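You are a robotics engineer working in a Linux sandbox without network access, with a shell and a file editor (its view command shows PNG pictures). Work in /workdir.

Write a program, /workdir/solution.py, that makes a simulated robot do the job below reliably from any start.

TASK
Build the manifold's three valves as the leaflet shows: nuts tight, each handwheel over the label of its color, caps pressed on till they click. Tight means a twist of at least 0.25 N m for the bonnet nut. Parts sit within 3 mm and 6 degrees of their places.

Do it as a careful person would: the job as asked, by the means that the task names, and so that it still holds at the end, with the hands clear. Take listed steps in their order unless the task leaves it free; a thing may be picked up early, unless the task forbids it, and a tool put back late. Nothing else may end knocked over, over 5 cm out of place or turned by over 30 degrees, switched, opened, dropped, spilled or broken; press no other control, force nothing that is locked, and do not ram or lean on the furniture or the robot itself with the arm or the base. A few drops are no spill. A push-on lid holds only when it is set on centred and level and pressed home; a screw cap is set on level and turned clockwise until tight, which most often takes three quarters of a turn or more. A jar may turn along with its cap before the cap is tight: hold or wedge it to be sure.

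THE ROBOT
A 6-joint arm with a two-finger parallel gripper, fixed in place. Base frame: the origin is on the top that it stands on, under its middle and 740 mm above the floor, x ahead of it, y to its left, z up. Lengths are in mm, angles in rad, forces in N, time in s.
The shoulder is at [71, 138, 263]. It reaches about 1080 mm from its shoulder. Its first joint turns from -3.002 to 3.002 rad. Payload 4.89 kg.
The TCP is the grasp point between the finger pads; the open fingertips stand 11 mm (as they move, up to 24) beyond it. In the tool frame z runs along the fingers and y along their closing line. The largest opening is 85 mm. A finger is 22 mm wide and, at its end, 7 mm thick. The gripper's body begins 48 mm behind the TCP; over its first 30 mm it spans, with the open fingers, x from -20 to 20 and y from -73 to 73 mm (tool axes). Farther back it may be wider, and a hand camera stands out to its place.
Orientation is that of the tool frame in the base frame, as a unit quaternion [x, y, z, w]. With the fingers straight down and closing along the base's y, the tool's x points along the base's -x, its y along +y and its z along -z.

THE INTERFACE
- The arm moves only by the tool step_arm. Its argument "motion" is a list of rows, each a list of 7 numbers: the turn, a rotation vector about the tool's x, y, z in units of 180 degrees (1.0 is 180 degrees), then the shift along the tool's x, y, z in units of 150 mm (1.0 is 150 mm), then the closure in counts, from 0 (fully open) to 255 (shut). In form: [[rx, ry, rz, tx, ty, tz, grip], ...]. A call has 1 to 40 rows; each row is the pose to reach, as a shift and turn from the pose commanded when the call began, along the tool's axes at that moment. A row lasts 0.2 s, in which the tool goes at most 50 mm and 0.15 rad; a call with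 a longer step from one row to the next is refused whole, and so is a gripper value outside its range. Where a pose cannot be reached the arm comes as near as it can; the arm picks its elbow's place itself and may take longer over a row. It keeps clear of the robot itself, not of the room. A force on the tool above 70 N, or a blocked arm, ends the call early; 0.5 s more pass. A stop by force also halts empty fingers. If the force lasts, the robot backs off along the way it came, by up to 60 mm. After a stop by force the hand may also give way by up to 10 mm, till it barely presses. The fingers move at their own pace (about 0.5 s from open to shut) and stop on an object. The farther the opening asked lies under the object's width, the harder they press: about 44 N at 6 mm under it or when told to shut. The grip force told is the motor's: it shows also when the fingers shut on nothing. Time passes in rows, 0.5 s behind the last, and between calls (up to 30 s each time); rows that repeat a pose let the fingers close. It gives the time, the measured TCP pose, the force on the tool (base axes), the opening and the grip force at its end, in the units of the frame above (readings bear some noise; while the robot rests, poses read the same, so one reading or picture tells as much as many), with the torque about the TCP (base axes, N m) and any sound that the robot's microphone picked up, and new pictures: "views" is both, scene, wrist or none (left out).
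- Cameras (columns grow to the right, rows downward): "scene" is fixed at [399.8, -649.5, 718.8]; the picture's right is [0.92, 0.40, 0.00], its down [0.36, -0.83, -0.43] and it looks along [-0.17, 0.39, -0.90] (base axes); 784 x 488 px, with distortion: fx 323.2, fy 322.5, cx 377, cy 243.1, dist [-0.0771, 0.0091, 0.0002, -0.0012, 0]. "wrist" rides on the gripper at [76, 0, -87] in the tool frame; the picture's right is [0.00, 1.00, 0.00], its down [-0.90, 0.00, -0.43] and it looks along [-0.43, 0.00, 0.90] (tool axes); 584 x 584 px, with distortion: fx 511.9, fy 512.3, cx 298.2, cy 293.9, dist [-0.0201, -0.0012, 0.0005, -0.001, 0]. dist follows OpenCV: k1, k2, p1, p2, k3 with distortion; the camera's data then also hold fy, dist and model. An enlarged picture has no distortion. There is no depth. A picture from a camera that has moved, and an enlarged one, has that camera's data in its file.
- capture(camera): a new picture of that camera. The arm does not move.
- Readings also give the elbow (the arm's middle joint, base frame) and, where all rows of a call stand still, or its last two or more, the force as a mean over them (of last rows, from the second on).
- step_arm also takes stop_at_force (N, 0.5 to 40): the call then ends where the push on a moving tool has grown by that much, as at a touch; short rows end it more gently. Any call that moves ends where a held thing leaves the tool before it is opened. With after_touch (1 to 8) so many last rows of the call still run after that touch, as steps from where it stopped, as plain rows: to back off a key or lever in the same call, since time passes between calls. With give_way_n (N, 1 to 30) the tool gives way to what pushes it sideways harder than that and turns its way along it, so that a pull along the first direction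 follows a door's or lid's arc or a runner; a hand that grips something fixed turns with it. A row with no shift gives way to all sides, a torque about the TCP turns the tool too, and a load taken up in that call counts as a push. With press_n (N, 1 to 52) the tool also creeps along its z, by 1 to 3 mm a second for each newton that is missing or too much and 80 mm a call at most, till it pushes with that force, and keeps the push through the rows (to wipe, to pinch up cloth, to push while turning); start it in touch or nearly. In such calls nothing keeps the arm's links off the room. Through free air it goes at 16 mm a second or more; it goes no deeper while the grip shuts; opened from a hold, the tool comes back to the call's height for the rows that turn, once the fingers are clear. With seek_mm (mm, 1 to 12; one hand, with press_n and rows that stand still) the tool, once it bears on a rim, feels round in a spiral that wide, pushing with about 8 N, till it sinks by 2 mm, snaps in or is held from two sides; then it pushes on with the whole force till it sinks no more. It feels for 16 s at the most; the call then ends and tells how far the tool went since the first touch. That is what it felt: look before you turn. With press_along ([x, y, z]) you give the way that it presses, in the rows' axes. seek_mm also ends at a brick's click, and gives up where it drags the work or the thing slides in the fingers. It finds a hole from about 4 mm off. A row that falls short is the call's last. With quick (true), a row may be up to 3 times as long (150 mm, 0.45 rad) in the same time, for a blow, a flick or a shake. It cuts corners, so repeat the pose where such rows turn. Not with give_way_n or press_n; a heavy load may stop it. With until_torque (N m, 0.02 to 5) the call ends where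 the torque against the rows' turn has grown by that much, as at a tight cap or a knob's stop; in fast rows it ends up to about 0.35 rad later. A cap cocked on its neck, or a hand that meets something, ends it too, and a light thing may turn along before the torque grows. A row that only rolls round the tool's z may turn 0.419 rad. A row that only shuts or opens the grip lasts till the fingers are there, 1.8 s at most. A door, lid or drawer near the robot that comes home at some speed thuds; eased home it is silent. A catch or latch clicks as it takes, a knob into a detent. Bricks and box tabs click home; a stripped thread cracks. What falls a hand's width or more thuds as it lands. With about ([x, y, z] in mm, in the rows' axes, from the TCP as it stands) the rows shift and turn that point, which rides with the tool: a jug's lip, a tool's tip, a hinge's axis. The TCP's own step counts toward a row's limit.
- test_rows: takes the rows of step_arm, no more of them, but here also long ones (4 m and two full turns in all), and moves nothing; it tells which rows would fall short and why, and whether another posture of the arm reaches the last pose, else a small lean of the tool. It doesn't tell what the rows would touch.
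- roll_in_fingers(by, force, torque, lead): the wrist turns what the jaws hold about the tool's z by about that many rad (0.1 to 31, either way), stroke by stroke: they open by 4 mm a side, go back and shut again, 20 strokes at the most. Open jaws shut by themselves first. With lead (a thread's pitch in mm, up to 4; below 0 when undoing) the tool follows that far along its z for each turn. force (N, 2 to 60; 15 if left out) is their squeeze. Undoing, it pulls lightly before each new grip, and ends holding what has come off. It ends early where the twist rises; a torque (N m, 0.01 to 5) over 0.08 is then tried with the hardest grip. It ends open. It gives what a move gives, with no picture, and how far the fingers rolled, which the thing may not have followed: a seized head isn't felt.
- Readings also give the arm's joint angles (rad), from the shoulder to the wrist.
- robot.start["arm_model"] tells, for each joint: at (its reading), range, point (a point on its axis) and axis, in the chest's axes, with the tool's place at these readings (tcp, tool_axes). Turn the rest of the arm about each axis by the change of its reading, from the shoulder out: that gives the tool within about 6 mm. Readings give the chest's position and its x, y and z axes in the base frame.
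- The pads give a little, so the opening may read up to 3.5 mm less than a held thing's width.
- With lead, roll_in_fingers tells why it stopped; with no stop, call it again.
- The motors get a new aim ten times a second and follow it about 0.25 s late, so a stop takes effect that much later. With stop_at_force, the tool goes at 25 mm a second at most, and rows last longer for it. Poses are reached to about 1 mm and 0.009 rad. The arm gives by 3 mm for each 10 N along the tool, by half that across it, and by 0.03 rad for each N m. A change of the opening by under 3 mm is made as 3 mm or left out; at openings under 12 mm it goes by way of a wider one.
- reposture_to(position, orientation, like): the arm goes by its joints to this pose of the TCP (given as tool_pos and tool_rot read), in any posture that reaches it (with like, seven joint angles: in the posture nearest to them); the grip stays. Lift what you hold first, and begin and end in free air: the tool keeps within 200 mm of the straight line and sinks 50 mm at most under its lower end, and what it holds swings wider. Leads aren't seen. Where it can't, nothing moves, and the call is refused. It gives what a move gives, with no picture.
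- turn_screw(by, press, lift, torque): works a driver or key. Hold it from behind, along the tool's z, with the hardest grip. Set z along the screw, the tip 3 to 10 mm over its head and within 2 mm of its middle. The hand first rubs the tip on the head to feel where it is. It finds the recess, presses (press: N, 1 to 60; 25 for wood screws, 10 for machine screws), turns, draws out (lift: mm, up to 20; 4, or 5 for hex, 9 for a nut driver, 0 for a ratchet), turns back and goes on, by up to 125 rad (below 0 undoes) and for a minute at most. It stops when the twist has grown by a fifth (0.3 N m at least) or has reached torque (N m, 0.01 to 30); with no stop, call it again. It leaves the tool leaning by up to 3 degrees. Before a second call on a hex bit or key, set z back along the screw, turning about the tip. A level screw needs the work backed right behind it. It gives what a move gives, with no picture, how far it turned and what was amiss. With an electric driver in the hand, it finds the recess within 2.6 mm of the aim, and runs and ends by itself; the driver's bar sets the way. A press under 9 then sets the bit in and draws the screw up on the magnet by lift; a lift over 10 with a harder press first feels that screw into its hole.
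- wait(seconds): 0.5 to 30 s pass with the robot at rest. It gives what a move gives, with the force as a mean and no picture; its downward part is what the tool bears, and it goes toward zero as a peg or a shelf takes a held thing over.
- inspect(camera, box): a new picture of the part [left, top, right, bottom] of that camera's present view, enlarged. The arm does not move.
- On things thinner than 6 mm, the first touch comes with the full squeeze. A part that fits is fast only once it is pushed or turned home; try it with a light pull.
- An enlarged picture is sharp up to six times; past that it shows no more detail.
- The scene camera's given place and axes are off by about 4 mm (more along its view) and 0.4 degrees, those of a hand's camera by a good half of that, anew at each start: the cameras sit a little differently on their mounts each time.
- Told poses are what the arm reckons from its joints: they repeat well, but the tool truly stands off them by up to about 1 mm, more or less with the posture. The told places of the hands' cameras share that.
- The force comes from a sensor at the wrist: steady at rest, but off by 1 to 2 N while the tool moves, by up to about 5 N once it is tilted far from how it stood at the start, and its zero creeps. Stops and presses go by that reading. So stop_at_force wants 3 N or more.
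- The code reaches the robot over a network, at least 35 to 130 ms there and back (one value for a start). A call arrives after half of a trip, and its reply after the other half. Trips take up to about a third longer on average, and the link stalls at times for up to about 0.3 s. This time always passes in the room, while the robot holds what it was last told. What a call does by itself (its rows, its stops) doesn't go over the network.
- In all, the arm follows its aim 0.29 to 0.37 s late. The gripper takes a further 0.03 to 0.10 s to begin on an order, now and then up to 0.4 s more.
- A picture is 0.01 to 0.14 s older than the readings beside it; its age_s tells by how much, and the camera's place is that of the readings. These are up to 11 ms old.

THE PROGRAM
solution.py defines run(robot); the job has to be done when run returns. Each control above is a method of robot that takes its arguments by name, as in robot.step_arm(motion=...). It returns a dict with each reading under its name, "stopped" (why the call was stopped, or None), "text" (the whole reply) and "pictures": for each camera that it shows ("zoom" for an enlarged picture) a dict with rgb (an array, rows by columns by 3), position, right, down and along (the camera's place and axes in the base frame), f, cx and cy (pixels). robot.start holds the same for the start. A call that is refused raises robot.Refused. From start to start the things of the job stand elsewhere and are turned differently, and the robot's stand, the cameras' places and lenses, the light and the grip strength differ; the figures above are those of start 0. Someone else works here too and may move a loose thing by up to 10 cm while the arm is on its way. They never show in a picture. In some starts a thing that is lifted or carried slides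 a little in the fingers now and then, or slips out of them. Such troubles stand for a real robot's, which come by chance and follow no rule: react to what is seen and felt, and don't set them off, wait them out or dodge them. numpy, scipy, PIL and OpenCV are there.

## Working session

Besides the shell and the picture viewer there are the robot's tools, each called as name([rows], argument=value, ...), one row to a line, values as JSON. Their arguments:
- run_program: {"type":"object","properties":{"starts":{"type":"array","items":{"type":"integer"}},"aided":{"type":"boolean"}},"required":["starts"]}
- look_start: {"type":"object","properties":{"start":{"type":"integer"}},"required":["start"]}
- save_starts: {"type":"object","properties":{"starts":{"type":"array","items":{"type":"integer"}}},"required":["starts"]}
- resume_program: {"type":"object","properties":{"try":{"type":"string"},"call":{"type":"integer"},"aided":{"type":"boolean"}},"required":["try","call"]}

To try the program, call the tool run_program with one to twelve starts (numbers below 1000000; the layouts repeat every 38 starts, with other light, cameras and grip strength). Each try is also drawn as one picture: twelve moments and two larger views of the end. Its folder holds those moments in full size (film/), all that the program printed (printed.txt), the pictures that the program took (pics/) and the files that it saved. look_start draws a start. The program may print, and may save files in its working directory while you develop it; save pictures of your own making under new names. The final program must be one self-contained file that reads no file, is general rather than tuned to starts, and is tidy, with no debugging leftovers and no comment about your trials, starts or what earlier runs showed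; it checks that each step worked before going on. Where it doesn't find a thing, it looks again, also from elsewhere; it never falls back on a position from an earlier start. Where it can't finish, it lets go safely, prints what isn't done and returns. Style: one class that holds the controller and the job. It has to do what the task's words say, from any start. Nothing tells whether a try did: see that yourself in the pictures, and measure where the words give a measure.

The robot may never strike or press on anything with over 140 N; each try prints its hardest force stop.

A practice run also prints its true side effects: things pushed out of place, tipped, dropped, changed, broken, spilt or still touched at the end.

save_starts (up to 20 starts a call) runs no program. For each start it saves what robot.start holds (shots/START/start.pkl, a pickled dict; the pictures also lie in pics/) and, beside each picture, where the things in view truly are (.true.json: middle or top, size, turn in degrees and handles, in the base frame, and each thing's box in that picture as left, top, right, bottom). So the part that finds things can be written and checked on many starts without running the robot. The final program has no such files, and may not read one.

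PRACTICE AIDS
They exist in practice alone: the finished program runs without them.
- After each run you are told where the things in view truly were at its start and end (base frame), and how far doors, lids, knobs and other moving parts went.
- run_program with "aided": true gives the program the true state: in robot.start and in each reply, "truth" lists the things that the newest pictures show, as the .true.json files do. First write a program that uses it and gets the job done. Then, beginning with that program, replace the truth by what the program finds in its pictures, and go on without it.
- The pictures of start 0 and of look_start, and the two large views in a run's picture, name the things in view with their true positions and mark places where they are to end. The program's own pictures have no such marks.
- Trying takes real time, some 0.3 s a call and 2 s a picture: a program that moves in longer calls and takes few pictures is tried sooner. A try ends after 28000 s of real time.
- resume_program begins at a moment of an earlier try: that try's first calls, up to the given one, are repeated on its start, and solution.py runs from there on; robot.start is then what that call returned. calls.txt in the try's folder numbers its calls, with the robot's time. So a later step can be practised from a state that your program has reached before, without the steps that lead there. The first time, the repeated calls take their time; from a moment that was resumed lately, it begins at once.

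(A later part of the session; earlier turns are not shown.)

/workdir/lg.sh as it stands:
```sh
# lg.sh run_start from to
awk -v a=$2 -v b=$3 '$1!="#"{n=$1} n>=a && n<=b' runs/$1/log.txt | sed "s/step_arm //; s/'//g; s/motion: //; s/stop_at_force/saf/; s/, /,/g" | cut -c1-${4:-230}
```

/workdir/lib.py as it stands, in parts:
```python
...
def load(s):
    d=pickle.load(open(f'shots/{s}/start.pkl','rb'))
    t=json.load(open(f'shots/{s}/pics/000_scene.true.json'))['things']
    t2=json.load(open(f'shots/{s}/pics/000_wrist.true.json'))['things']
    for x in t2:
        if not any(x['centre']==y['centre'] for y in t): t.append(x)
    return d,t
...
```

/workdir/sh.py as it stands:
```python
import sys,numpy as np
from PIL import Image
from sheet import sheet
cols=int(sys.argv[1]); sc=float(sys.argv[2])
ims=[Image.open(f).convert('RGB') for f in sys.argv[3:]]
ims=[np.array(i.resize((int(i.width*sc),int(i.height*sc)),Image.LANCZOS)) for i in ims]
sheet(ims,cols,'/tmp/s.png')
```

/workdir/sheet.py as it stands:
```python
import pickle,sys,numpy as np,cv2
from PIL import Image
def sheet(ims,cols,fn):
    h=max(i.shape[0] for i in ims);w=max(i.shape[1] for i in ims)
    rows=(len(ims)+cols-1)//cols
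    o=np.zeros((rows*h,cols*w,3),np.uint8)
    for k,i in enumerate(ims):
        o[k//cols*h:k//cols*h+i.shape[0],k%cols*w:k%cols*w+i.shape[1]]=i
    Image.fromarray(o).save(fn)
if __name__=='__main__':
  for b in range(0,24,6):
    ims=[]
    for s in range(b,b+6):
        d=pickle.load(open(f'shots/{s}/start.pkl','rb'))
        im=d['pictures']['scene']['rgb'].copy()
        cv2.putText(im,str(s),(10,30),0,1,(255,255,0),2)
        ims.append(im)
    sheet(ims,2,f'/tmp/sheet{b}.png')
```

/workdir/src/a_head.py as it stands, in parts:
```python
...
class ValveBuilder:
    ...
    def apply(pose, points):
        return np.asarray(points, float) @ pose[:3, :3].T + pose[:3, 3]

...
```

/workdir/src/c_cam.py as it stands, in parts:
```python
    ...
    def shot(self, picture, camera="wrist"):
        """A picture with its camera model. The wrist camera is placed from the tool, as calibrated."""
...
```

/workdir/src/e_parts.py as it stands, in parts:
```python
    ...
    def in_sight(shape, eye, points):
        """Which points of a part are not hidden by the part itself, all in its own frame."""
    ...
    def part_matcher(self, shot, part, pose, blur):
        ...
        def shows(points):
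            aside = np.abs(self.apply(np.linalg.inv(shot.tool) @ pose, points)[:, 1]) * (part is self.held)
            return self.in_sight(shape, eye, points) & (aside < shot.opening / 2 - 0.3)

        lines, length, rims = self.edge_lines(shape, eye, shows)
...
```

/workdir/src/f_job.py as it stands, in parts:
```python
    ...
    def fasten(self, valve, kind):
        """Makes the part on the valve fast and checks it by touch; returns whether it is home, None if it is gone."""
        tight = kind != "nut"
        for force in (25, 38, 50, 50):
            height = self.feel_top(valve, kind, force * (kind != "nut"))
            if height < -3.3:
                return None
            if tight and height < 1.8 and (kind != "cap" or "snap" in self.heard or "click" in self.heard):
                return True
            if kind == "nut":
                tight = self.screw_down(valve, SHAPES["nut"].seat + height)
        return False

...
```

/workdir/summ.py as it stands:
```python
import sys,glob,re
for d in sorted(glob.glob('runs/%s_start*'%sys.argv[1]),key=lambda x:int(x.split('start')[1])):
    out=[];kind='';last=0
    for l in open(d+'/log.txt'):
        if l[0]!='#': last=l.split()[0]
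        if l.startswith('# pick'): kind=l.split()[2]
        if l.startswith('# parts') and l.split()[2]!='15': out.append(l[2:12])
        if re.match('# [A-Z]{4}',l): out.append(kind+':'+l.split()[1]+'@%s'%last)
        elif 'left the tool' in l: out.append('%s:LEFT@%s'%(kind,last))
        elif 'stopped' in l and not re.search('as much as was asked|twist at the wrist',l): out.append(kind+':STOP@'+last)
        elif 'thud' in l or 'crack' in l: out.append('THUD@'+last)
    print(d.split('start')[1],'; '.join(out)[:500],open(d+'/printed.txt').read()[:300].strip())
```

run_program(starts=[0,1,4,5,6,7,9,15])

```text
start 0: the program ran to its end; ended at 1079 s after 466 calls; force stops 0; side effects: none; picture: runs/027_start0/film.png
truly, at the start (base frame, mm): valve cartridge middle [253.0, -447.0, 32.0], turned -147.0 degrees; chrome cover middle [267.0, -379.0, 11.0], turned 128.0 degrees; blue handwheel middle [34.0, -549.0, 8.0], turned 62.0 degrees; valve cartridge middle [384.0, -560.0, 32.0], turned 162.0 degrees; chrome cover middle [98.0, -335.0, 11.0], turned 54.0 degrees; red handwheel middle [-215.0, -461.0, 8.0], turned 0.0 degrees; valve cartridge middle [343.0, -850.0, 32.0], turned -133.0 degrees; chrome cover middle [15.0, -429.0, 11.0], turned 177.0 degrees; green handwheel middle [-119.0, -430.0, 8.0], turned -164.0 degrees; bonnet nut middle [493.0, -736.0, 8.0], turned 69.0 degrees; stem cap middle [326.0, -470.0, 8.0], turned -157.0 degrees; bonnet nut middle [163.0, -698.0, 8.0], turned 126.0 degrees; stem cap middle [225.0, -339.0, 8.0], turned -180.0 degrees; bonnet nut middle [134.0, -638.0, 8.0], turned 111.0 degrees; stem cap middle [231.0, -706.0, 8.0], turned -10.0 degrees
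truly, at the end (base frame, mm): chrome cover middle [262.0, -616.0, 85.0], turned 128.0 degrees; blue handwheel middle [261.0, -615.0, 114.0], turned 80.0 degrees; chrome cover middle [127.0, -481.0, 85.0], turned 53.0 degrees; red handwheel middle [195.0, -548.0, 114.0], turned -40.0 degrees; valve cartridge middle [127.0, -481.0, 98.0], turned -153.0 degrees; chrome cover middle [194.0, -548.0, 85.0], turned -152.0 degrees; green handwheel middle [127.0, -481.0, 114.0], turned 151.0 degrees; stem cap middle [195.0, -548.0, 130.0], turned 123.0 degrees; stem cap middle [127.0, -481.0, 130.0], turned 160.0 degrees; stem cap middle [262.0, -616.0, 130.0], turned -11.0 degrees; leaflet middle [-11.0, -721.0, 133.0], turned 134.0 degrees; cartridge holder middle [318.0, -728.0, 9.0], turned 135.0 degrees

start 1: the program ran to its end; ended at 1110 s after 480 calls; force stops 0; side effects: none; picture: runs/027_start1/film.png
truly, at the start (base frame, mm): valve cartridge middle [392.0, -895.0, 32.0], turned 63.0 degrees; chrome cover middle [325.0, -357.0, 11.0], turned 128.0 degrees; blue handwheel middle [64.0, -414.0, 8.0], turned 44.0 degrees; valve cartridge middle [376.0, -759.0, 32.0], turned 48.0 degrees; chrome cover middle [26.0, -528.0, 11.0], turned -147.0 degrees; red handwheel middle [-239.0, -526.0, 8.0], turned -105.0 degrees; valve cartridge middle [459.0, -508.0, 32.0], turned 153.0 degrees; chrome cover middle [7.0, -349.0, 11.0], turned 62.0 degrees; green handwheel middle [163.0, -270.0, 8.0], turned -137.0 degrees; bonnet nut middle [119.0, -641.0, 8.0], turned -33.0 degrees; stem cap middle [177.0, -675.0, 8.0], turned -177.0 degrees; bonnet nut middle [490.0, -728.0, 8.0], turned -38.0 degrees; stem cap middle [262.0, -407.0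, 8.0], turned 150.0 degrees; bonnet nut middle [499.0, -830.0, 8.0], turned 20.0 degrees; stem cap middle [235.0, -459.0, 8.0], turned 177.0 degrees
truly, at the end (base frame, mm): valve cartridge middle [127.0, -481.0, 98.0], turned 46.0 degrees; chrome cover middle [262.0, -615.0, 85.0], turned 67.0 degrees; blue handwheel middle [261.0, -615.0, 114.0], turned 60.0 degrees; chrome cover middle [127.0, -481.0, 85.0], turned -144.0 degrees; red handwheel middle [194.0, -548.0, 114.0], turned -130.0 degrees; green handwheel middle [127.0, -481.0, 114.0], turned -141.0 degrees; stem cap middle [261.0, -616.0, 130.0], turned -177.0 degrees; stem cap middle [127.0, -481.0, 130.0], turned 141.0 degrees; stem cap middle [194.0, -548.0, 130.0], turned 177.0 degrees; leaflet middle [18.0, -743.0, 133.0], turned 135.0 degrees; cartridge holder middle [318.0, -728.0, 9.0], turned 135.0 degrees

start 4: the program ran to its end; ended at 1089 s after 472 calls; force stops 0; side effects: none; picture: runs/027_start4/film.png
truly, at the start (base frame, mm): valve cartridge middle [516.0, -554.0, 32.0], turned 0.0 degrees; chrome cover middle [136.0, -298.0, 11.0], turned -151.0 degrees; blue handwheel middle [-99.0, -450.0, 8.0], turned -175.0 degrees; valve cartridge middle [278.0, -426.0, 32.0], turned 85.0 degrees; chrome cover middle [220.0, -328.0, 11.0], turned -93.0 degrees; red handwheel middle [-233.0, -459.0, 8.0], turned -39.0 degrees; valve cartridge middle [479.0, -664.0, 32.0], turned -120.0 degrees; chrome cover middle [-2.0, -503.0, 11.0], turned -49.0 degrees; green handwheel middle [53.0, -383.0, 8.0], turned 66.0 degrees; bonnet nut middle [419.0, -613.0, 8.0], turned 160.0 degrees; stem cap middle [475.0, -733.0, 8.0], turned 98.0 degrees; bonnet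 nut middle [164.0, -675.0, 8.0], turned -142.0 degrees; stem cap middle [81.0, -604.0, 8.0], turned 148.0 degrees; bonnet nut middle [408.0, -761.0, 8.0], turned -24.0 degrees; stem cap middle [414.0, -532.0, 8.0], turned 109.0 degrees
truly, at the end (base frame, mm): valve cartridge middle [128.0, -481.0, 98.0], turned -40.0 degrees; chrome cover middle [127.0, -481.0, 85.0], turned -153.0 degrees; blue handwheel middle [262.0, -615.0, 114.0], turned 180.0 degrees; chrome cover middle [195.0, -548.0, 85.0], turned -104.0 degrees; red handwheel middle [194.0, -548.0, 114.0], turned -72.0 degrees; chrome cover middle [262.0, -615.0, 85.0], turned -38.0 degrees; green handwheel middle [127.0, -481.0, 114.0], turned 71.0 degrees; stem cap middle [128.0, -481.0, 130.0], turned 68.0 degrees; stem cap middle [195.0, -548.0, 130.0], turned 149.0 degrees; stem cap middle [262.0, -616.0, 130.0], turned 89.0 degrees; leaflet middle [32.0, -753.0, 133.0], turned 136.0 degrees; cartridge holder middle [318.0, -728.0, 9.0], turned 135.0 degrees

start 5: the program ran to its end; ended at 1062 s after 603 calls; force stops 0; side effects: none; picture: runs/027_start5/film.png
truly, at the start (base frame, mm): valve cartridge middle [475.0, -578.0, 32.0], turned 34.0 degrees; chrome cover middle [173.0, -395.0, 11.0], turned 163.0 degrees; blue handwheel middle [178.0, -679.0, 8.0], turned 7.0 degrees; valve cartridge middle [285.0, -400.0, 32.0], turned 55.0 degrees; chrome cover middle [311.0, -473.0, 11.0], turned 133.0 degrees; red handwheel middle [-167.0, -455.0, 8.0], turned -17.0 degrees; valve cartridge middle [291.0, -838.0, 32.0], turned -171.0 degrees; chrome cover middle [13.0, -361.0, 11.0], turned -66.0 degrees; green handwheel middle [237.0, -343.0, 8.0],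 turned 124.0 degrees; bonnet nut middle [416.0, -900.0, 8.0], turned -157.0 degrees; stem cap middle [378.0, -625.0, 8.0], turned -176.0 degrees; bonnet nut middle [433.0, -665.0, 8.0], turned 56.0 degrees; stem cap middle [125.0, -291.0, 8.0], turned 139.0 degrees; bonnet nut middle [381.0, -829.0, 8.0], turned 144.0 degrees; stem cap middle [429.0, -467.0, 8.0], turned -19.0 degrees; leaflet middle [3.0, -729.0, 133.0], turned 136.0 degrees
truly, at the end (base frame, mm): valve cartridge middle [401.0, -628.0, 10.0], turned -140.0 degrees; chrome cover middle [195.0, -548.0, 85.0], turned 173.0 degrees; blue handwheel middle [178.0, -679.0, 8.0], turned 7.0 degrees; valve cartridge middle [262.0, -615.0, 98.0], turned 45.0 degrees; chrome cover middle [380.0, -539.0, 11.0], turned 134.0 degrees; red handwheel middle [195.0, -548.0, 114.0], turned 75.0 degrees; valve cartridge middle [195.0, -548.0, 98.0], turned 178.0 degrees; chrome cover middle [13.0, -361.0, 11.0], turned -66.0 degrees; green handwheel middle [237.0, -343.0, 8.0], turned 124.0 degrees; bonnet nut middle [416.0, -900.0, 8.0], turned -157.0 degrees; stem cap middle [195.0, -548.0, 130.0], turned 154.0 degrees; stem cap middle [125.0, -291.0, 8.0], turned 139.0 degrees; bonnet nut middle [381.0, -829.0, 8.0], turned 144.0 degrees; stem cap middle [429.0, -467.0, 8.0], turned -19.0 degrees; leaflet middle [3.0, -729.0, 133.0], turned 136.0 degrees; cartridge holder middle [318.0, -728.0, 9.0], turned 135.0 degrees
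Not done on the blue valve: nut, cover, wheel, cap
Not done on the green valve: cartridge, nut, cover, wheel, cap

start 6: the program ran to its end; ended at 1235 s after 518 calls; force stops 0; side effects: none; picture: runs/027_start6/film.png
truly, at the start (base frame, mm): valve cartridge middle [192.0, -925.0, 32.0], turned -36.0 degrees; chrome cover middle [-4.0, -324.0, 11.0], turned 22.0 degrees; blue handwheel middle [12.0, -568.0, 8.0], turned 44.0 degrees; valve cartridge middle [106.0, -648.0, 32.0], turned 100.0 degrees; chrome cover middle [213.0, -292.0, 11.0], turned -163.0 degrees; red handwheel middle [-218.0, -534.0, 8.0], turned 53.0 degrees; valve cartridge middle [348.0, -865.0, 32.0], turned -32.0 degrees; chrome cover middle [-74.0, -425.0, 11.0], turned -174.0 degrees; green handwheel middle [-169.0, -447.0, 8.0], turned 59.0 degrees; bonnet nut middle [306.0, -381.0, 8.0], turned -12.0 degrees; stem cap middle [68.0, -309.0, 8.0], turned 91.0 degrees; bonnet nut middle [417.0, -553.0, 8.0], turned 171.0 degrees; stem cap middle [437.0, -626.0, 8.0], turned 105.0 degrees; bonnet nut middle [284.0, -542.0, 8.0], turned 58.0 degrees; stem cap middle [187.0, -465.0, 8.0], turned 147.0 degrees
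truly, at the end (base frame, mm): chrome cover middle [57.0, -481.0, 85.0], turned -166.0 degrees; blue handwheel middle [191.0, -616.0, 114.0], turned 1.0 degrees; chrome cover middle [191.0, -615.0, 85.0], turned -170.0 degrees; red handwheel middle [124.0, -548.0, 114.0], turned 120.0 degrees; valve cartridge middle [57.0, -481.0, 98.0], turned -51.0 degrees; chrome cover middle [124.0, -547.0, 85.0], turned 65.0 degrees; green handwheel middle [57.0, -481.0, 114.0], turned 51.0 degrees; stem cap middle [124.0, -548.0, 130.0], turned 101.0 degrees; stem cap middle [57.0, -481.0, 130.0], turned 64.0 degrees; stem cap middle [191.0, -616.0, 130.0], turned 148.0 degrees; leaflet middle [-27.0, -749.0, 133.0], turned 133.0 degrees; cartridge holder middle [247.0, -728.0, 9.0], turned 135.0 degrees

start 7: the program ran to its end; ended at 1143 s after 510 calls; force stops 0; side effects: none; picture: runs/027_start7/film.png
truly, at the start (base frame, mm): valve cartridge middle [248.0, -492.0, 32.0], turned -129.0 degrees; chrome cover middle [72.0, -371.0, 11.0], turned 68.0 degrees; blue handwheel middle [25.0, -601.0, 8.0], turned -140.0 degrees; valve cartridge middle [452.0, -840.0, 32.0], turned -91.0 degrees; chrome cover middle [115.0, -698.0, 11.0], turned -125.0 degrees; red handwheel middle [-77.0, -416.0, 8.0], turned 175.0 degrees; valve cartridge middle [460.0, -494.0, 32.0], turned 84.0 degrees; green handwheel middle [217.0, -404.0, 8.0], turned 166.0 degrees; bonnet nut middle [179.0, -761.0, 8.0], turned -16.0 degrees; stem cap middle [277.0, -555.0, 8.0], turned 86.0 degrees; bonnet nut middle [341.0, -961.0, 8.0], turned -101.0 degrees; stem cap middle [393.0, -552.0, 8.0], turned 66.0 degrees; bonnet nut middle [437.0, -738.0, 8.0],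 turned 139.0 degrees; stem cap middle [305.0, -393.0, 8.0], turned 163.0 degrees; cartridge holder middle [283.0, -764.0, 9.0], turned 135.0 degrees; leaflet middle [-31.0, -773.0, 133.0], turned 135.0 degrees
truly, at the end (base frame, mm): chrome cover middle [93.0, -516.0, 85.0], turned 67.0 degrees; blue handwheel middle [227.0, -651.0, 114.0], turned -130.0 degrees; valve cartridge middle [92.0, -517.0, 98.0], turned -120.0 degrees; chrome cover middle [227.0, -651.0, 85.0], turned -176.0 degrees; red handwheel middle [159.0, -584.0, 114.0], turned 111.0 degrees; green handwheel middle [92.0, -517.0, 114.0], turned 140.0 degrees; stem cap middle [227.0, -651.0, 130.0], turned 76.0 degrees; stem cap middle [159.0, -584.0, 130.0], turned 62.0 degrees; stem cap middle [92.0, -517.0, 130.0], turned 133.0 degrees; leaflet middle [-31.0, -773.0, 133.0], turned 135.0 degrees; cartridge holder middle [283.0, -764.0, 9.0], turned 135.0 degrees

start 9: the program ran to its end; ended at 1141 s after 580 calls; force stops 0; side effects: none; picture: runs/027_start9/film.png
truly, at the start (base frame, mm): valve cartridge middle [92.0, -590.0, 32.0], turned -88.0 degrees; chrome cover middle [337.0, -539.0, 11.0], turned -50.0 degrees; blue handwheel middle [-62.0, -471.0, 8.0], turned -61.0 degrees; valve cartridge middle [345.0, -802.0, 32.0], turned -136.0 degrees; chrome cover middle [318.0, -384.0, 11.0], turned -105.0 degrees; red handwheel middle [-217.0, -410.0, 8.0], turned 118.0 degrees; valve cartridge middle [430.0, -522.0, 32.0], turned 180.0 degrees; chrome cover middle [277.0, -470.0, 11.0], turned -114.0 degrees; green handwheel middle [35.0, -306.0, 8.0], turned -50.0 degrees; bonnet nut middle [522.0, -673.0, 8.0], turned -89.0 degrees; stem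 cap middle [365.0, -464.0, 8.0], turned -79.0 degrees; bonnet nut middle [377.0, -599.0, 8.0], turned 161.0 degrees; stem cap middle [158.0, -351.0, 8.0], turned -26.0 degrees; bonnet nut middle [376.0, -862.0, 8.0], turned 126.0 degrees; stem cap middle [397.0, -732.0, 8.0], turned 100.0 degrees
truly, at the end (base frame, mm): blue handwheel middle [262.0, -616.0, 114.0], turned 161.0 degrees; valve cartridge middle [127.0, -481.0, 98.0], turned -156.0 degrees; chrome cover middle [128.0, -481.0, 81.0], turned -125.0 degrees; red handwheel middle [195.0, -548.0, 114.0], turned 81.0 degrees; valve cartridge middle [194.0, -548.0, 98.0], turned 147.0 degrees; chrome cover middle [262.0, -615.0, 85.0], turned -114.0 degrees; green handwheel middle [35.0, -306.0, 8.0], turned -50.0 degrees; stem cap middle [194.0, -548.0, 130.0], turned -100.0 degrees; stem cap middle [158.0, -351.0, 8.0], turned -26.0 degrees; bonnet nut middle [225.0, -773.0, 8.0], turned 42.0 degrees; stem cap middle [262.0, -616.0, 131.0], turned 90.0 degrees; leaflet middle [44.0, -754.0, 133.0], turned 132.0 degrees; cartridge holder middle [320.0, -729.0, 9.0], turned 136.0 degrees
Not done on the green valve: cover, wheel, cap

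start 15: the program ran to its end; ended at 1030 s after 421 calls; force stops 0; side effects: none; picture: runs/027_start15/film.png
truly, at the start (base frame, mm): valve cartridge middle [67.0, -531.0, 32.0], turned -166.0 degrees; chrome cover middle [325.0, -355.0, 11.0], turned -149.0 degrees; blue handwheel middle [-129.0, -362.0, 8.0], turned 129.0 degrees; valve cartridge middle [161.0, -681.0, 32.0], turned -70.0 degrees; chrome cover middle [-36.0, -503.0, 11.0], turned 39.0 degrees; red handwheel middle [-253.0, -517.0, 8.0], turned 95.0 degrees; valve cartridge middle [214.0, -822.0, 32.0], turned 47.0 degrees; chrome cover middle [-35.0, -390.0, 11.0], turned 67.0 degrees; green handwheel middle [123.0, -260.0, 8.0], turned -158.0 degrees; bonnet nut middle [183.0, -909.0, 8.0], turned 119.0 degrees; stem cap middle [268.0, -429.0, 8.0], turned 139.0 degrees; bonnet nut middle [256.0, -868.0, 8.0], turned 108.0 degrees; stem cap middle [233.0, -323.0, 8.0], turned 101.0 degrees; bonnet nut middle [368.0, -783.0, 8.0], turned 71.0 degrees; stem cap middle [52.0, -333.0, 8.0], turned 175.0 degrees; leaflet middle [-31.0, -703.0, 133.0], turned 135.0 degrees
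truly, at the end (base frame, mm): valve cartridge middle [160.0, -513.0, 98.0], turned -156.0 degrees; chrome cover middle [226.0, -580.0, 85.0], turned -159.0 degrees; blue handwheel middle [226.0, -580.0, 114.0], turned 101.0 degrees; chrome cover middle [160.0, -512.0, 85.0], turned -60.0 degrees; valve cartridge middle [92.0, -445.0, 98.0], turned 47.0 degrees; chrome cover middle [92.0, -445.0, 85.0], turned -4.0 degrees; green handwheel middle [92.0, -446.0, 114.0], turned -180.0 degrees; stem cap middle [227.0, -580.0, 130.0], turned 129.0 degrees; bonnet nut middle [159.0, -513.0, 84.0], turned 94.0 degrees; stem cap middle [233.0, -323.0, 8.0], turned 101.0 degrees; stem cap middle [92.0, -445.0, 131.0], turned 155.0 degrees; leaflet middle [-31.0, -703.0, 133.0], turned 135.0 degrees; cartridge holder middle [283.0, -693.0, 9.0], turned 135.0 degrees
Not done on the red valve: wheel, cap
```

```bash
cd /workdir && python3 summ.py 027; grep -n -E '^# (pick|DROP|MOVED|REPL|MISG|SLID|SETD|GONE|RETRY|height|lowered)' runs/027_start5/log.txt | cut -d: -f2- | cut -c3-110 | head -60
```

```text
0 wheel:SETDOWN@328; wheel:SETDOWN@366 
1 cartridge:SLID@140; cover:MISGRIP@248; cover:MOVED@292; wheel:SLID@323; wheel:RETRY@323; wheel:SETDOWN@323; wheel:SETDOWN@362 
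4 nut:MISGRIP@214; nut:MOVED@219; wheel:SETDOWN@314; wheel:SETDOWN@352 
5 cartridge:LEFT@92; cartridge:DROPPED@92; nut:REPLAN@478; cover:MISGRIP@513; cover:MOVED@518; wheel:SETDOWN@549; wheel:SLID@553 Not done on the blue valve: nut, cover, wheel, cap
Not done on the green valve: cartridge, nut, cover, wheel, cap
6 nut:MISGRIP@162; cover:SETDOWN@301; cover:SLID@323; cover:RETRY@330; cover:STOP@340; wheel:SETDOWN@381; wheel:SETDOWN@423 
7 nut:SETDOWN@221; cover:MISGRIP@286; cover:SETDOWN@305; cover:SLID@311; cover:MOVED@340; wheel:SETDOWN@387 
9 cartridge:SLID@119; nut:LEFT@218; nut:RETRY@218; nut:DROPPED@218; cover:MOVED@379; cover:REPLAN@412; cover:GONE@450; wheel:SETDOWN@463; wheel:SETDOWN@504 Not done on the green valve: cover, wheel, cap
15 cover:RETRY@275; cover:SLID@279; wheel:SETDOWN@325 Not done on the red valve: wheel, cap
pick cartridge [474.67, -578.11, 0.0] 1.0
DROPPED [475.1, -577.6, 121.9]
pick cartridge [285.0, -399.43, 0.0] 1.0
lowered [0.47, -0.26, 80.8]
lowered [0.24, -0.32, 66.3]
height cartridge 0.0
pick cartridge [290.14, -838.32, 0.0] 1.0
lowered [0.04, -0.46, 81.0]
lowered [0.11, -1.13, 65.5]
height cartridge 0.4
height cartridge -4.5
height nut -3.5
pick nut [409.51, -668.11, 19.13] 0.11
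REPLAN nut [409.51, -668.11, 19.13] [433.03, -664.55, 0.0] 1.0
pick nut [433.03, -664.55, 0.0] 1.0
lowered [-0.04, -0.01, 80.7]
height nut 5.3
height nut 0.7
pick cover [311.97, -474.96, 0.0] 1.0
MISGRIP 0.0
pick cover [201.4, -711.64, 31.66] -0.14
MOVED cover [201.4, -711.64, 31.66]
pick cover [173.78, -395.5, -0.0] 1.0
lowered [-0.22, 0.14, 75.3]
height cover 0.1
pick wheel [-167.17, -455.37, -0.0] 1.0
SETDOWN 0 -0.74
SLID
pick wheel [496.84, -544.09, -0.0] 1.0
lowered [0.13, -0.27, 106.3]
height wheel 0.2
pick cap [376.94, -625.65, 0.0] 1.0
lowered [-0.01, 0.08, 123.38]
height cap -0.8
```

```bash
cd /workdir && sh lg.sh 027_start5 20 100 150 | grep -v -E 'test_rows|^[0-9]+ \{' | cut -c1-150 | tail -62
```

```text
# examine cap [328.66,-488.27,9.0] 0.0 [0.25,0.96,0.45,0.35,0.41] [348.19,-475.36,-36.45] 0.1
# identify cover [310.17,-473.63,0.05] 1.0 [0.64,0.88,0.0,0.87]
69 inspect {camera: wrist,box: [187,303,290,407]}  5.62 times; it has an f,cx and cy of its own
# examine wheel [177.65,-678.81,-0.0] 1.0 [0.55,0.91,0.0,0.88,0.89] [178.41,-679.1,2.85] 0.99
# identify wheel [177.65,-678.81,-0.0] 1.0 [0.55,0.9,0.0,0.89]
70 inspect {camera: wrist,box: [191,486,289,584]}  5.88 times; it has an f,cx and cy of its own
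# identify cap [377.01,-624.7,0.0] 1.0 [0.79,0.8,0.0,0.82]
73 inspect {camera: wrist,box: [176,486,274,584]}  5.87 times; it has an f,cx and cy of its own
# identify nut [431.94,-665.32,0.0] 1.0 [0.61,1.0,0.0,0.95]
74 inspect {camera: wrist,box: [126,266,229,368]}  5.66 times; it has an f,cx and cy of its own
# examine nut [415.19,-900.11,0.0] 1.0 [0.52,0.96,0.0,0.82,0.91] [417.87,-899.46,-7.75] 1.0
# examine cartridge [404.44,-899.71,0.0] 1.0 [0.12,0.68,0.42,0.07,0.15] [389.83,-896.76,69.99] 0.99
# identify nut [415.19,-900.11,0.0] 1.0 [0.58,0.99,0.0,0.91]
75 inspect {camera: wrist,box: [180,328,283,431]}  5.66 times; it has an f,cx and cy of its own
# examine nut [380.52,-829.21,0.0] 1.0 [0.53,0.97,0.0,0.85,0.89] [384.25,-826.24,-7.5] 0.98
# examine cartridge [374.55,-839.21,0.0] 1.0 [0.13,0.66,0.37,0.11,0.23] [360.77,-845.57,77.4] 0.99
# identify nut [380.52,-829.21,0.0] 1.0 [0.67,0.97,0.11,0.89]
76 inspect {camera: wrist,box: [269,295,373,399]}  5.61 times; it has an f,cx and cy of its own
# identify cartridge [290.14,-838.32,0.0] 1.0 [0.6,1.0,0.0,0.85]
77 inspect {camera: wrist,box: [37,479,135,577]}  5.84 times; it has an f,cx and cy of its own
# examine cover [549.55,-729.55,24.2] 0.0 [0.16,0.63,0.39,0.09,0.53] [547.31,-726.15,24.61] 0.18
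# examine cap [543.32,-734.71,9.0] 0.0 [0.14,0.55,0.2,0.12,0.36] [572.08,-717.13,-51.63] 0.19
# identify cover [547.31,-726.15,24.61] 0.18 [0.52,0.6,0.16,0.53]
78 inspect {camera: wrist,box: [285,486,383,584]}  5.87 times; it has an f,cx and cy of its own
# examine cover [336.13,-656.33,38.2] 0.0 [0.15,0.07,0.0,-0.1,-0.1] [336.58,-641.54,9.35] -0.0
# examine cap [336.06,-627.71,14.0] 1.0 [0.11,0.15,0.0,-0.05,0.02] [340.61,-600.72,-19.56] 0.86
# identify cap [336.06,-627.71,14.0] 1.0 [0.15,0.2,0.0,0.02]
81 inspect {camera: wrist,box: [274,338,377,442]}  5.60 times; it has an f,cx and cy of its own
# identify cartridge [474.67,-578.11,0.0] 1.0 [0.59,1.0,0.0,0.85]
82 inspect {camera: wrist,box: [324,454,422,552]}  5.88 times; it has an f,cx and cy of its own
# identify cap [428.78,-467.57,0.0] 1.0 [0.77,0.83,0.0,0.82]
83 inspect {camera: wrist,box: [486,222,584,320]}  5.85 times; it has an f,cx and cy of its own
# examine cover [284.26,-673.96,38.2] 0.0 [0.12,0.14,0.0,-0.06,-0.01] [257.17,-676.12,-15.67] -0.1
# examine cap [271.56,-691.47,14.0] 1.0 [0.14,0.19,0.0,0.01,0.04] [265.7,-695.21,-9.59] 0.82
# identify cap [271.56,-691.47,14.0] 1.0 [0.26,0.11,0.0,0.04]
# parts 15 wheel cover cover cartridge cap wheel cover wheel cap nut nut nut cartridge cartridge cap
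# pick cartridge [474.67,-578.11,0.0] 1.0
# station [-1.14,598.62,101.13,0.0,0.0,-0.53] 0.0 [0.0,0.0,75.0]
88 inspect {camera: wrist,box: [159,131,438,411]}  2.08 times; it has an f,cx and cy of its own
# examine cartridge [475.4,-578.15,0.0] 1.0 [0.56,0.9,0.0,0.79,0.83] [476.03,-578.6,-2.72] 1.0
# DROPPED [475.1,-577.6,121.9]
93 wait {seconds: 2} 131.2 [475.1,-577.8,121.8] [0.4,-0.7,0.0] [0.09,0.07,-0.01] 0.0 28.3 
96 inspect {camera: wrist,box: [5,480,108,584]}  5.48 times; it has an f,cx and cy of its own
# examine cover [750.84,-646.42,24.2] 0.0 [0.13,0.0,0.29,-0.12,-0.03] [710.48,-646.58,75.19] 0.23
# examine cap [732.54,-665.88,0.0] 1.0 [-0.21,0.0,0.46,-0.18,-0.03] [742.11,-684.59,-19.11] 0.91
# identify cap [727.98,-679.0,3.8] 0.91 [0.11,0.0,0.07,-0.03]
97 inspect {camera: wrist,box: [33,0,139,105]}  5.39 times; it has an f,cx and cy of its own
# examine nut [379.14,-830.88,0.0] 1.0 [-0.32,0.0,0.0,0.0,0.0] [395.72,-795.1,68.97] 0.98
# examine cartridge [331.01,-838.39,11.71] 0.07 [0.0,0.0,0.0,0.0,0.0] [351.51,-815.26,70.7] 0.31
# identify nut [379.14,-830.88,0.0] 1.0 [-0.32,0.0,0.0,0.0]
98 inspect {camera: wrist,box: [460,119,573,233]}  5.05 times; it has an f,cx and cy of its own
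# examine cover [299.41,-468.68,-0.0] 1.0 [-0.32,0.0,0.0,0.0,-0.0] [327.74,-495.12,57.91] 0.91
# examine cap [289.29,-488.77,9.0] 0.0 [0.03,0.0,0.12,-0.05,-0.01] [319.61,-508.45,77.29] -0.12
# identify cover [299.41,-468.68,-0.0] 1.0 [-0.32,0.0,0.0,0.0]
99 inspect {camera: wrist,box: [168,131,290,253]}  4.77 times; it has an f,cx and cy of its own
# examine nut [430.33,-666.2,0.0] 1.0 [-0.0,0.0,0.0,0.0,0.0] [440.62,-655.62,68.87] 0.99
# examine cartridge [383.64,-673.24,11.71] 0.07 [-0.16,0.0,0.0,0.0,0.0] [395.03,-673.61,72.79] 0.25
# identify nut [430.33,-666.2,0.0] 1.0 [-0.0,0.0,0.0,0.0]
100 inspect {camera: wrist,box: [226,111,349,234]}  4.73 times; it has an f,cx and cy of its own
# examine nut [389.56,-629.28,0.0] 1.0 [-0.14,0.0,0.0,0.0,-0.0] [405.65,-628.25,59.54] 0.99
# examine cartridge [344.88,-644.58,11.71] 0.07 [0.24,0.0,0.0,0.0,-0.0] [360.91,-648.67,61.8] 0.32
# identify nut [389.56,-629.28,0.0] 1.0 [-0.14,0.0,0.0,0.0]
```

```bash
cd /workdir && ls runs/027_start5/pics/*.png | awk -F/ '{print $4}' | tr '\n' ' ' | sed 's/.png//g; s/_zoom//g' | cut -c1-900; python3 sh.py 5 0.55 $(ls runs/027_start5/pics/*.png | awk -F'[/_]' '$5>=95 && $5<=104' | head -10)
```

```text
000_scene 000_wrist 002_wrist 004_wrist 007_wrist 009_wrist 012_wrist 014_wrist 017_wrist 022 023 024 030 031 032 037 043 048 054 059 065 068_wrist 069 070 072 073 074 075 078_wrist 079 082_wrist 083 084 085 088_wrist 089 090 091 093 094 095 098_wrist 099 100 101 103_wrist 106_wrist 107 116_wrist 117 118 119 120 122 123 124 125 126 128 129 131_wrist 133 134 142 158_wrist 160 161 169 185_wrist 186 187 188 189 191_wrist 192 193 195 196 197 198 200_wrist 201 202 203 204 206 208_wrist 209 210 211 212 213 214 215 218_wrist 219 220 221 222 223 224 225 226 228 229 230 232_wrist 233 234 235 236 237 238 240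 241 242 243 244 245 246 247 249_wrist 250 251 252 254 255 256 257 258 259 260 261 262 264_wrist 266 267 268 269 270 271 273_wrist 274 275 276 277 278 280 281 283_wrist 284 285 286 287 288 289 290 291 292 293 295 296 297 299_wrist 300 301 302 303 304 306_wrist 308 309 310 311 312 313 315_wrist 
```

View /tmp/s.png

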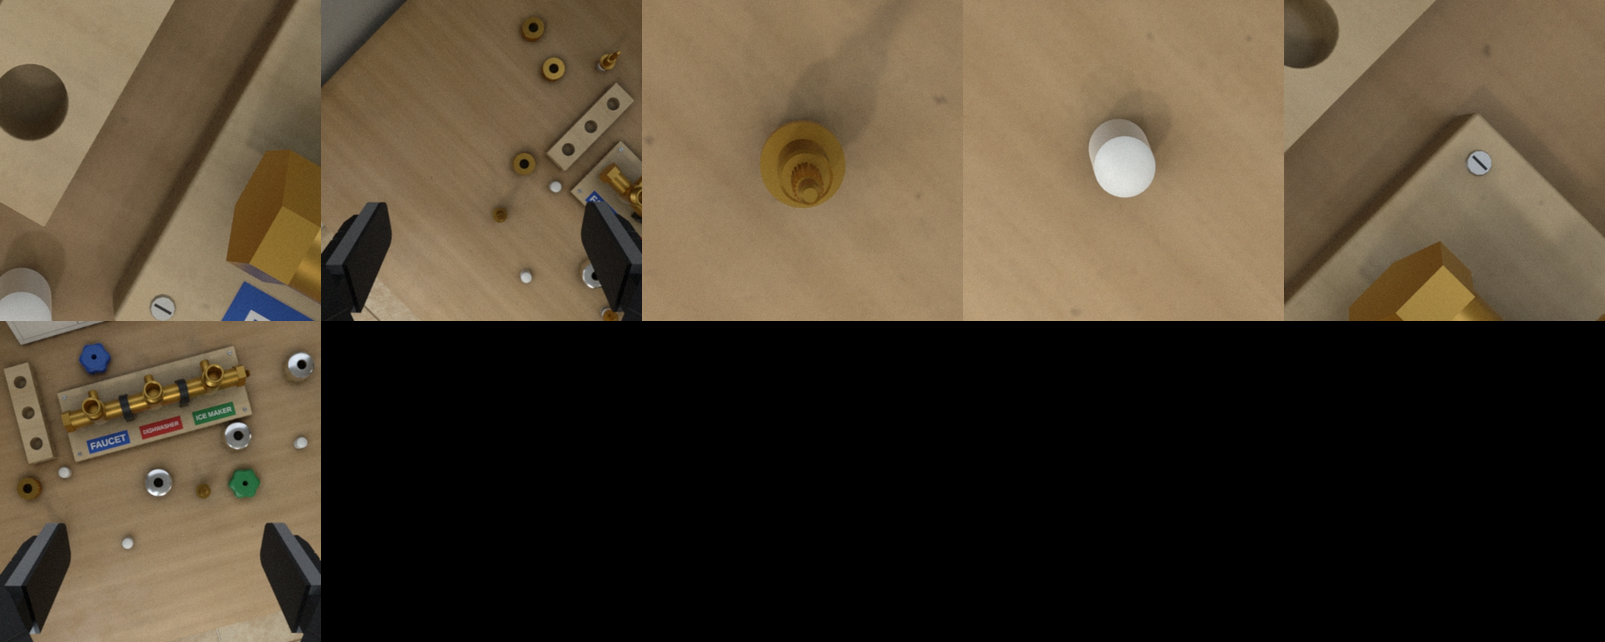

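```bash
cd /workdir && sh lg.sh 027_start9 209 232 170 | grep -v -E 'test_rows|# examine'; echo ....; grep -E '^# (pick|DROP|MOVED|REPL|MISG|SLID|SETD|GONE|RETRY|height|lowered)' runs/027_start9/log.txt | cut -c3-70 | sed -n 17,52p | tr '\n' ';'; echo; echo; sh lg.sh 027_start15 268 283 170 | grep -v -E 'test_rows|# examine';  grep -E '^# (pick|station|DROP|MOVED|REPL|MISG|SLID|SETD|GONE|RETRY)' runs/027_start15/log.txt | cut -c3-90 | tail -22
```

```text
209 {8} 517.9 [194.5,-547.9,175.9] [-0.1,-0.2,-0.9] [0.04,-0.02,-0.01] 22.5 0.0 
# pick nut [376.13,-862.45,0.0] 1.0
# station [-1.37,779.12,67.87,0.1,0.02,-0.15] 6.0 [-2.68,7.37,74.59]
211 {13,views: wrist} 521.8 [374.2,-857.9,99.5] [-0.1,0.1,1.0] [0.0,-0.01,0.0] 54.4 0.0 
212 inspect {camera: wrist,box: [204,166,389,351]}  3.15 times; it has an f,cx and cy of its own
213 {2} 523.9 [374.7,-859.2,89.3] [-0.1,0.9,0.7] [-0.12,-0.02,-0.01] 54.4 0.0 
214 {13,saf: 6} 527.2 [376.6,-865.2,25.7] [-0.3,0.6,0.7] [-0.08,-0.04,0.0] 54.4 0.0 
215 {2} 529.2 [377.0,-865.3,25.8] [-0.5,0.6,0.8] [-0.07,-0.04,0.0] 38.0 32.7 
216 {9} 531.7 [374.3,-858.2,100.5] [-0.3,0.2,-0.6] [-0.02,-0.04,-0.01] 38.0 32.2 
218 {16} 534.6 [171.1,-604.6,191.7] [-0.4,0.5,0.1] [-0.04,-0.05,0.0] 0.0 25.2 heard: thud|stopped in row 11: the held thing left the tool; the commanded pose is now the m
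# RETRY
# DROPPED [171.1,-604.6,191.7]
219 wait {seconds: 2} 537.1 [171.1,-604.7,191.8] [-0.2,0.1,-0.1] [-0.01,-0.04,0.01] 0.0 25.4 
221 {12,views: wrist} 540.4 [147.3,-612.3,306.0] [0.0,1.5,0.1] [-0.16,-0.03,-0.09] 0.0 25.9 
222 inspect {camera: wrist,box: [0,481,102,584]}  5.53 times; it has an f,cx and cy of its own
# identify cap [-95.27,-500.74,9.0] 0.0 [0.03,0.0,0.19,-0.08]
223 inspect {camera: wrist,box: [279,9,395,125]}  4.95 times; it has an f,cx and cy of its own
# identify cover [334.36,-540.12,-0.0] 1.0 [0.18,0.0,0.0,0.0]
224 inspect {camera: wrist,box: [165,31,281,148]}  4.93 times; it has an f,cx and cy of its own
# identify cover [274.5,-472.2,-0.0] 1.0 [0.03,0.0,0.0,0.0]
225 inspect {camera: wrist,box: [459,283,574,398]}  5.00 times; it has an f,cx and cy of its own
# identify nut [223.96,-774.57,0.0] 1.0 [-0.09,0.0,0.0,0.0]
226 inspect {camera: wrist,box: [0,94,108,203]}  5.28 times; it has an f,cx and cy of its own
# identify cover [141.24,-362.27,-0.0] 1.0 [-0.12,0.0,0.0,0.0]
228 {12,views: wrist} 550.6 [121.3,-282.6,385.6] [-0.2,-0.7,-1.5] [0.2,0.0,-0.02] 0.0 25.2 
229 inspect {camera: wrist,box: [11,410,109,508]}  5.85 times; it has an f,cx and cy of its own
# identify wheel [-65.51,-473.79,-0.0] 1.0 [-0.12,0.0,0.0,0.0]
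230 inspect {camera: wrist,box: [149,268,253,372]}  5.61 times; it has an f,cx and cy of its own
# identify wheel [31.93,-306.91,-0.0] 1.0 [-0.49,0.0,0.0,0.0]
231 inspect {camera: wrist,box: [10,411,108,509]}  5.85 times; it has an f,cx and cy of its own
# identify cover [-76.42,-484.97,-0.0] 1.0 [-0.07,0.0,0.0,0.0]
232 inspect {camera: wrist,box: [246,414,346,513]}  5.82 times; it has an f,cx and cy of its own
# identify cover [186.81,-424.43,24.2] 0.0 [0.09,0.0,0.4,-0.16]
....
height nut 1.0;pick nut [522.39, -673.51, 0.0] 1.0;lowered [-0.19, 0.3, 80.7];height nut 5.4;height nut 0.7;pick nut [376.13, -862.45, 0.0] 1.0;RETRY;DROPPED [171.1, -604.6, 191.7];height nut -3.2;height nut -3.3;pick cover [-50.91, -391.28, 28.16] -0.24;MOVED cover [-50.91, -391.28, 28.16];pick cover [277.46, -470.67, 0.05] 1.0;lowered [-0.04, 0.29, 74.91];height cover 0.5;pick cover [334.39, -533.91, 24.2] 0.0;REPLAN cover [334.39, -533.91, 24.2] [337.13, -539.0, 0.0] 1.0;pick cover [337.13, -539.0, 0.0] 1.0;lowered [0.31, 0.28, 74.7];height cover 0.5;pick cover [317.55, -383.76, 0.0] 1.0;lowered [0.29, 0.16, 74.9];height cover -3.4;GONE;pick cover [-92.12, -512.71, 24.45] -0.01;pick cover [-92.12, -512.71, 24.45] -0.01;pick cover [-92.12, -512.71, 24.45] -0.01;pick wheel [-61.88, -471.12, -0.0] 1.0;SETDOWN 0 0.84;pick wheel [456.15, -498.66, -0.0] 1.0;lowered [0.38, -0.34, 107.1];height wheel 0.3;pick wheel [-216.29, -409.84, 0.18] 1.0;SETDOWN 0 0.94;pick wheel [456.45, -498.49, -0.0] 1.0;lowered [0.26, -0.29, 107.2];

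268 inspect {camera: wrist,box: [113,214,482,584]}  1.57 times; it has an f,cx and cy of its own
# hold cover [-0.15,-0.03,-0.0,0.0,0.51,0.57] [-0.92,-0.07,1.56,0.33,0.63,0.67]
# still
269 {2} 730.4 [160.4,-511.4,170.6] [0.7,-1.4,0.4] [0.25,0.06,-0.08] 46.8 38.7 
270 {2} 731.5 [161.0,-511.3,162.1] [0.8,-1.2,0.5] [0.22,0.07,-0.06] 46.8 39.2 
271 {21,saf: 5} 736.1 [160.0,-512.6,113.0] [0.1,-2.9,1.6] [0.31,0.07,-0.11] 46.8 38.7 stopped in row 20: the force on the tool changed by as much as was asked; the comman
# lowered [-1.08,-1.22,86.76]
272 {6,press_n: 10,press_along: [-0.42012141960150695,-0.004735204485646363,0.9074555474680256]} 738.0 [160.2,-512.5,113.2] [-3.9,-2.5,8.4] [0.19,0.16,-0.08] 46.8 38.4 
273 {2} 739.2 [160.2,-512.5,113.3] [-2.9,-3.6,3.6] [0.19,0.17,-0.09] 46.8 37.8 
274 {5,saf: 5} 740.4 [159.5,-512.6,112.1] [-2.3,-5.3,-1.9] [0.18,0.17,-0.1] 46.8 38.8 stopped in row 3: the force on the tool changed by as much as was asked; the command
# lowered [-1.41,-1.09,85.84]
275 {9} 743.0 [161.3,-511.4,181.0] [0.9,-1.0,0.6] [0.2,0.1,-0.09] 46.8 38.5 
# RETRY
277 {18} 747.5 [158.6,-410.4,172.2] [0.0,-1.2,0.6] [0.14,-0.04,-0.02] 46.8 38.4 
278 {9} 750.0 [159.1,-514.5,180.3] [-0.3,-1.2,0.7] [0.12,-0.08,-0.05] 46.8 38.4 
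279 inspect {camera: wrist,box: [113,214,482,584]}  1.57 times; it has an f,cx and cy of its own
# hold cover [-3.11,-0.05,-0.0,0.0,0.36,0.5] [-2.84,-0.01,2.11,3.49,0.58,0.72]
# SLID
280 {2} 751.9 [159.6,-510.3,173.0] [-0.2,-1.4,0.9] [0.13,-0.07,-0.04] 46.8 38.4 
281 {2} 753.1 [158.5,-510.3,165.2] [-0.5,-0.8,0.2] [0.08,-0.1,-0.05] 46.8 38.5 
282 {21,saf: 5} 758.0 [159.3,-510.6,104.4] [-0.9,-1.4,0.5] [0.11,-0.15,-0.05] 46.8 37.9 
# lowered [0.47,0.1,75.11]
283 {1} 759.2 [159.3,-510.6,104.3] [-0.7,-1.1,0.7] [0.12,-0.14,-0.04] 62.8 0.0 
station [-1.24, 321.27, 77.7, 0.0, 0.0, 0.25] 0.0 [0.0, 0.0, 75.0]
pick cover [-35.24, -502.62, -0.0] 1.0
station [-1.82, 331.07, 25.74, 0.28, -0.32, -2.3] 24.0 [27.65, 12.89, 68.52]
RETRY
SLID
pick cover [-35.43, -389.28, -0.0] 1.0
station [-1.93, 544.44, 48.78, -3.3, 3.41, -1.04] 18.0 [14.9, -17.75, 71.33]
station [-1.92, 531.71, 53.32, -3.25, 3.44, 1.94] 18.0 [17.75, -14.9, 71.33]
pick wheel [-128.63, -361.44, -0.0] 1.0
station [-1.81, 374.4, 5.49, -0.32, -0.79, -1.13] 48.0 [47.66, -28.9, 50.18]
SETDOWN 0 0.84
pick wheel [444.67, -523.02, -0.0] 1.0
station [-1.14, 535.2, 77.44, 0.0, 0.0, -0.97] 0.0 [0.0, 0.0, 75.0]
pick wheel [-252.55, -516.23, 0.44] 1.0
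pick wheel [-252.55, -516.23, 0.44] 1.0
pick wheel [-252.55, -516.23, 0.44] 1.0
pick wheel [123.15, -260.0, -0.0] 1.0
station [-1.69, 242.07, 92.22, -0.29, -0.13, -0.4] 18.0 [6.85, -22.14, 71.33]
pick cap [268.15, -428.3, 0.0] 1.0
station [-1.4, 356.88, 80.46, 0.0, 0.0, -0.09] 0.0 [0.0, 0.0, 75.0]
pick cap [51.94, -332.21, 0.0] 1.0
station [-1.84, 290.58, 98.51, -0.24, -0.2, -0.68] 18.0 [5.22, -11.2, 78.04]
```

```bash
cd /workdir && python3 - <<'EOF'
def sub(fn,a,b,cnt=1):
    s=open(fn).read(); assert a in s,(fn,a); open(fn,'w').write(s.replace(a,b,cnt))
sub('src/e_parts.py','''            aside = np.abs(self.apply(np.linalg.inv(shot.tool) @ pose, points)[:, 1]) * (part is self.held)
            return self.in_sight(shape, eye, points) & (aside < shot.opening / 2 - 0.3)
''','''            between_pads = np.abs(self.apply(np.linalg.inv(shot.tool) @ pose, points)[:, 1]) < shot.opening / 2 - 0.3
            return self.in_sight(shape, eye, points) & (between_pads | (part is not self.held))
''')
sub('src/f_job.py','if height < -3.3:','if height < -2.4:')
EOF
cat t2.py; python3 - <<'EOF'
import pickle
L=pickle.load(open('/workdir/lay.pkl','rb')); print(type(L)); k=list(L)[0] if isinstance(L,dict) else 0; print(str(L[k])[:700])
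EOF
```

```text
from off import *
exec(source('a_head,b_arm,c_cam,f_job,dev_aided'))
def setup(s,cls=None):
    d,t=load(s); r=R(); r.start=d; r.truth=t; b=(cls or Aided)(r)
    c,yaw,_=LAY[s]; f=b.make_pose([c[0],c[1],0],b.turn('z',yaw)); f[:3,3]=b.apply(f,[0,44,0])
    b.set_manifold(f,COLOURS); b.merge(); return b
if __name__=='__main__':
  for s in [x for x in range(28) if x!=26]:
    b=setup(s); out=[]
    for p in b.parts:
        poses,awk=b.upright_grasps(p); op=SHAPES[p.kind].width+15
        st=[b.backed(poses,d) for d in (75,45,20,0)]
        idx=b.best_poses(st,op,[p],awk)
        m=b.in_manifold_frame(p.pose[:3,3])[:2].round()
        if not idx: out.append(f'{p.kind}{p.pose[:2,3]} m{m} NONE'); continue
        i=idx[0]; po=b.posture(poses[i]); lean=np.degrees(np.arccos(min(1,-poses[i][2,2]))); gap=b.clearance(b.posture(np.array([x[i] for x in st])),op,[p]).min()
        if lean>42 or gap<6: out.append(f'{p.kind}{p.pose[:2,3]} lean{lean:.0f} az{po[0]:.2f} gap{gap:.0f}')
    print(s,'; '.join(out))
<class 'dict'>
(array([ 222.90621523, -512.20958443,    8.        ]), np.float64(2.344661095434675), np.float64(11.46299910666025))
```

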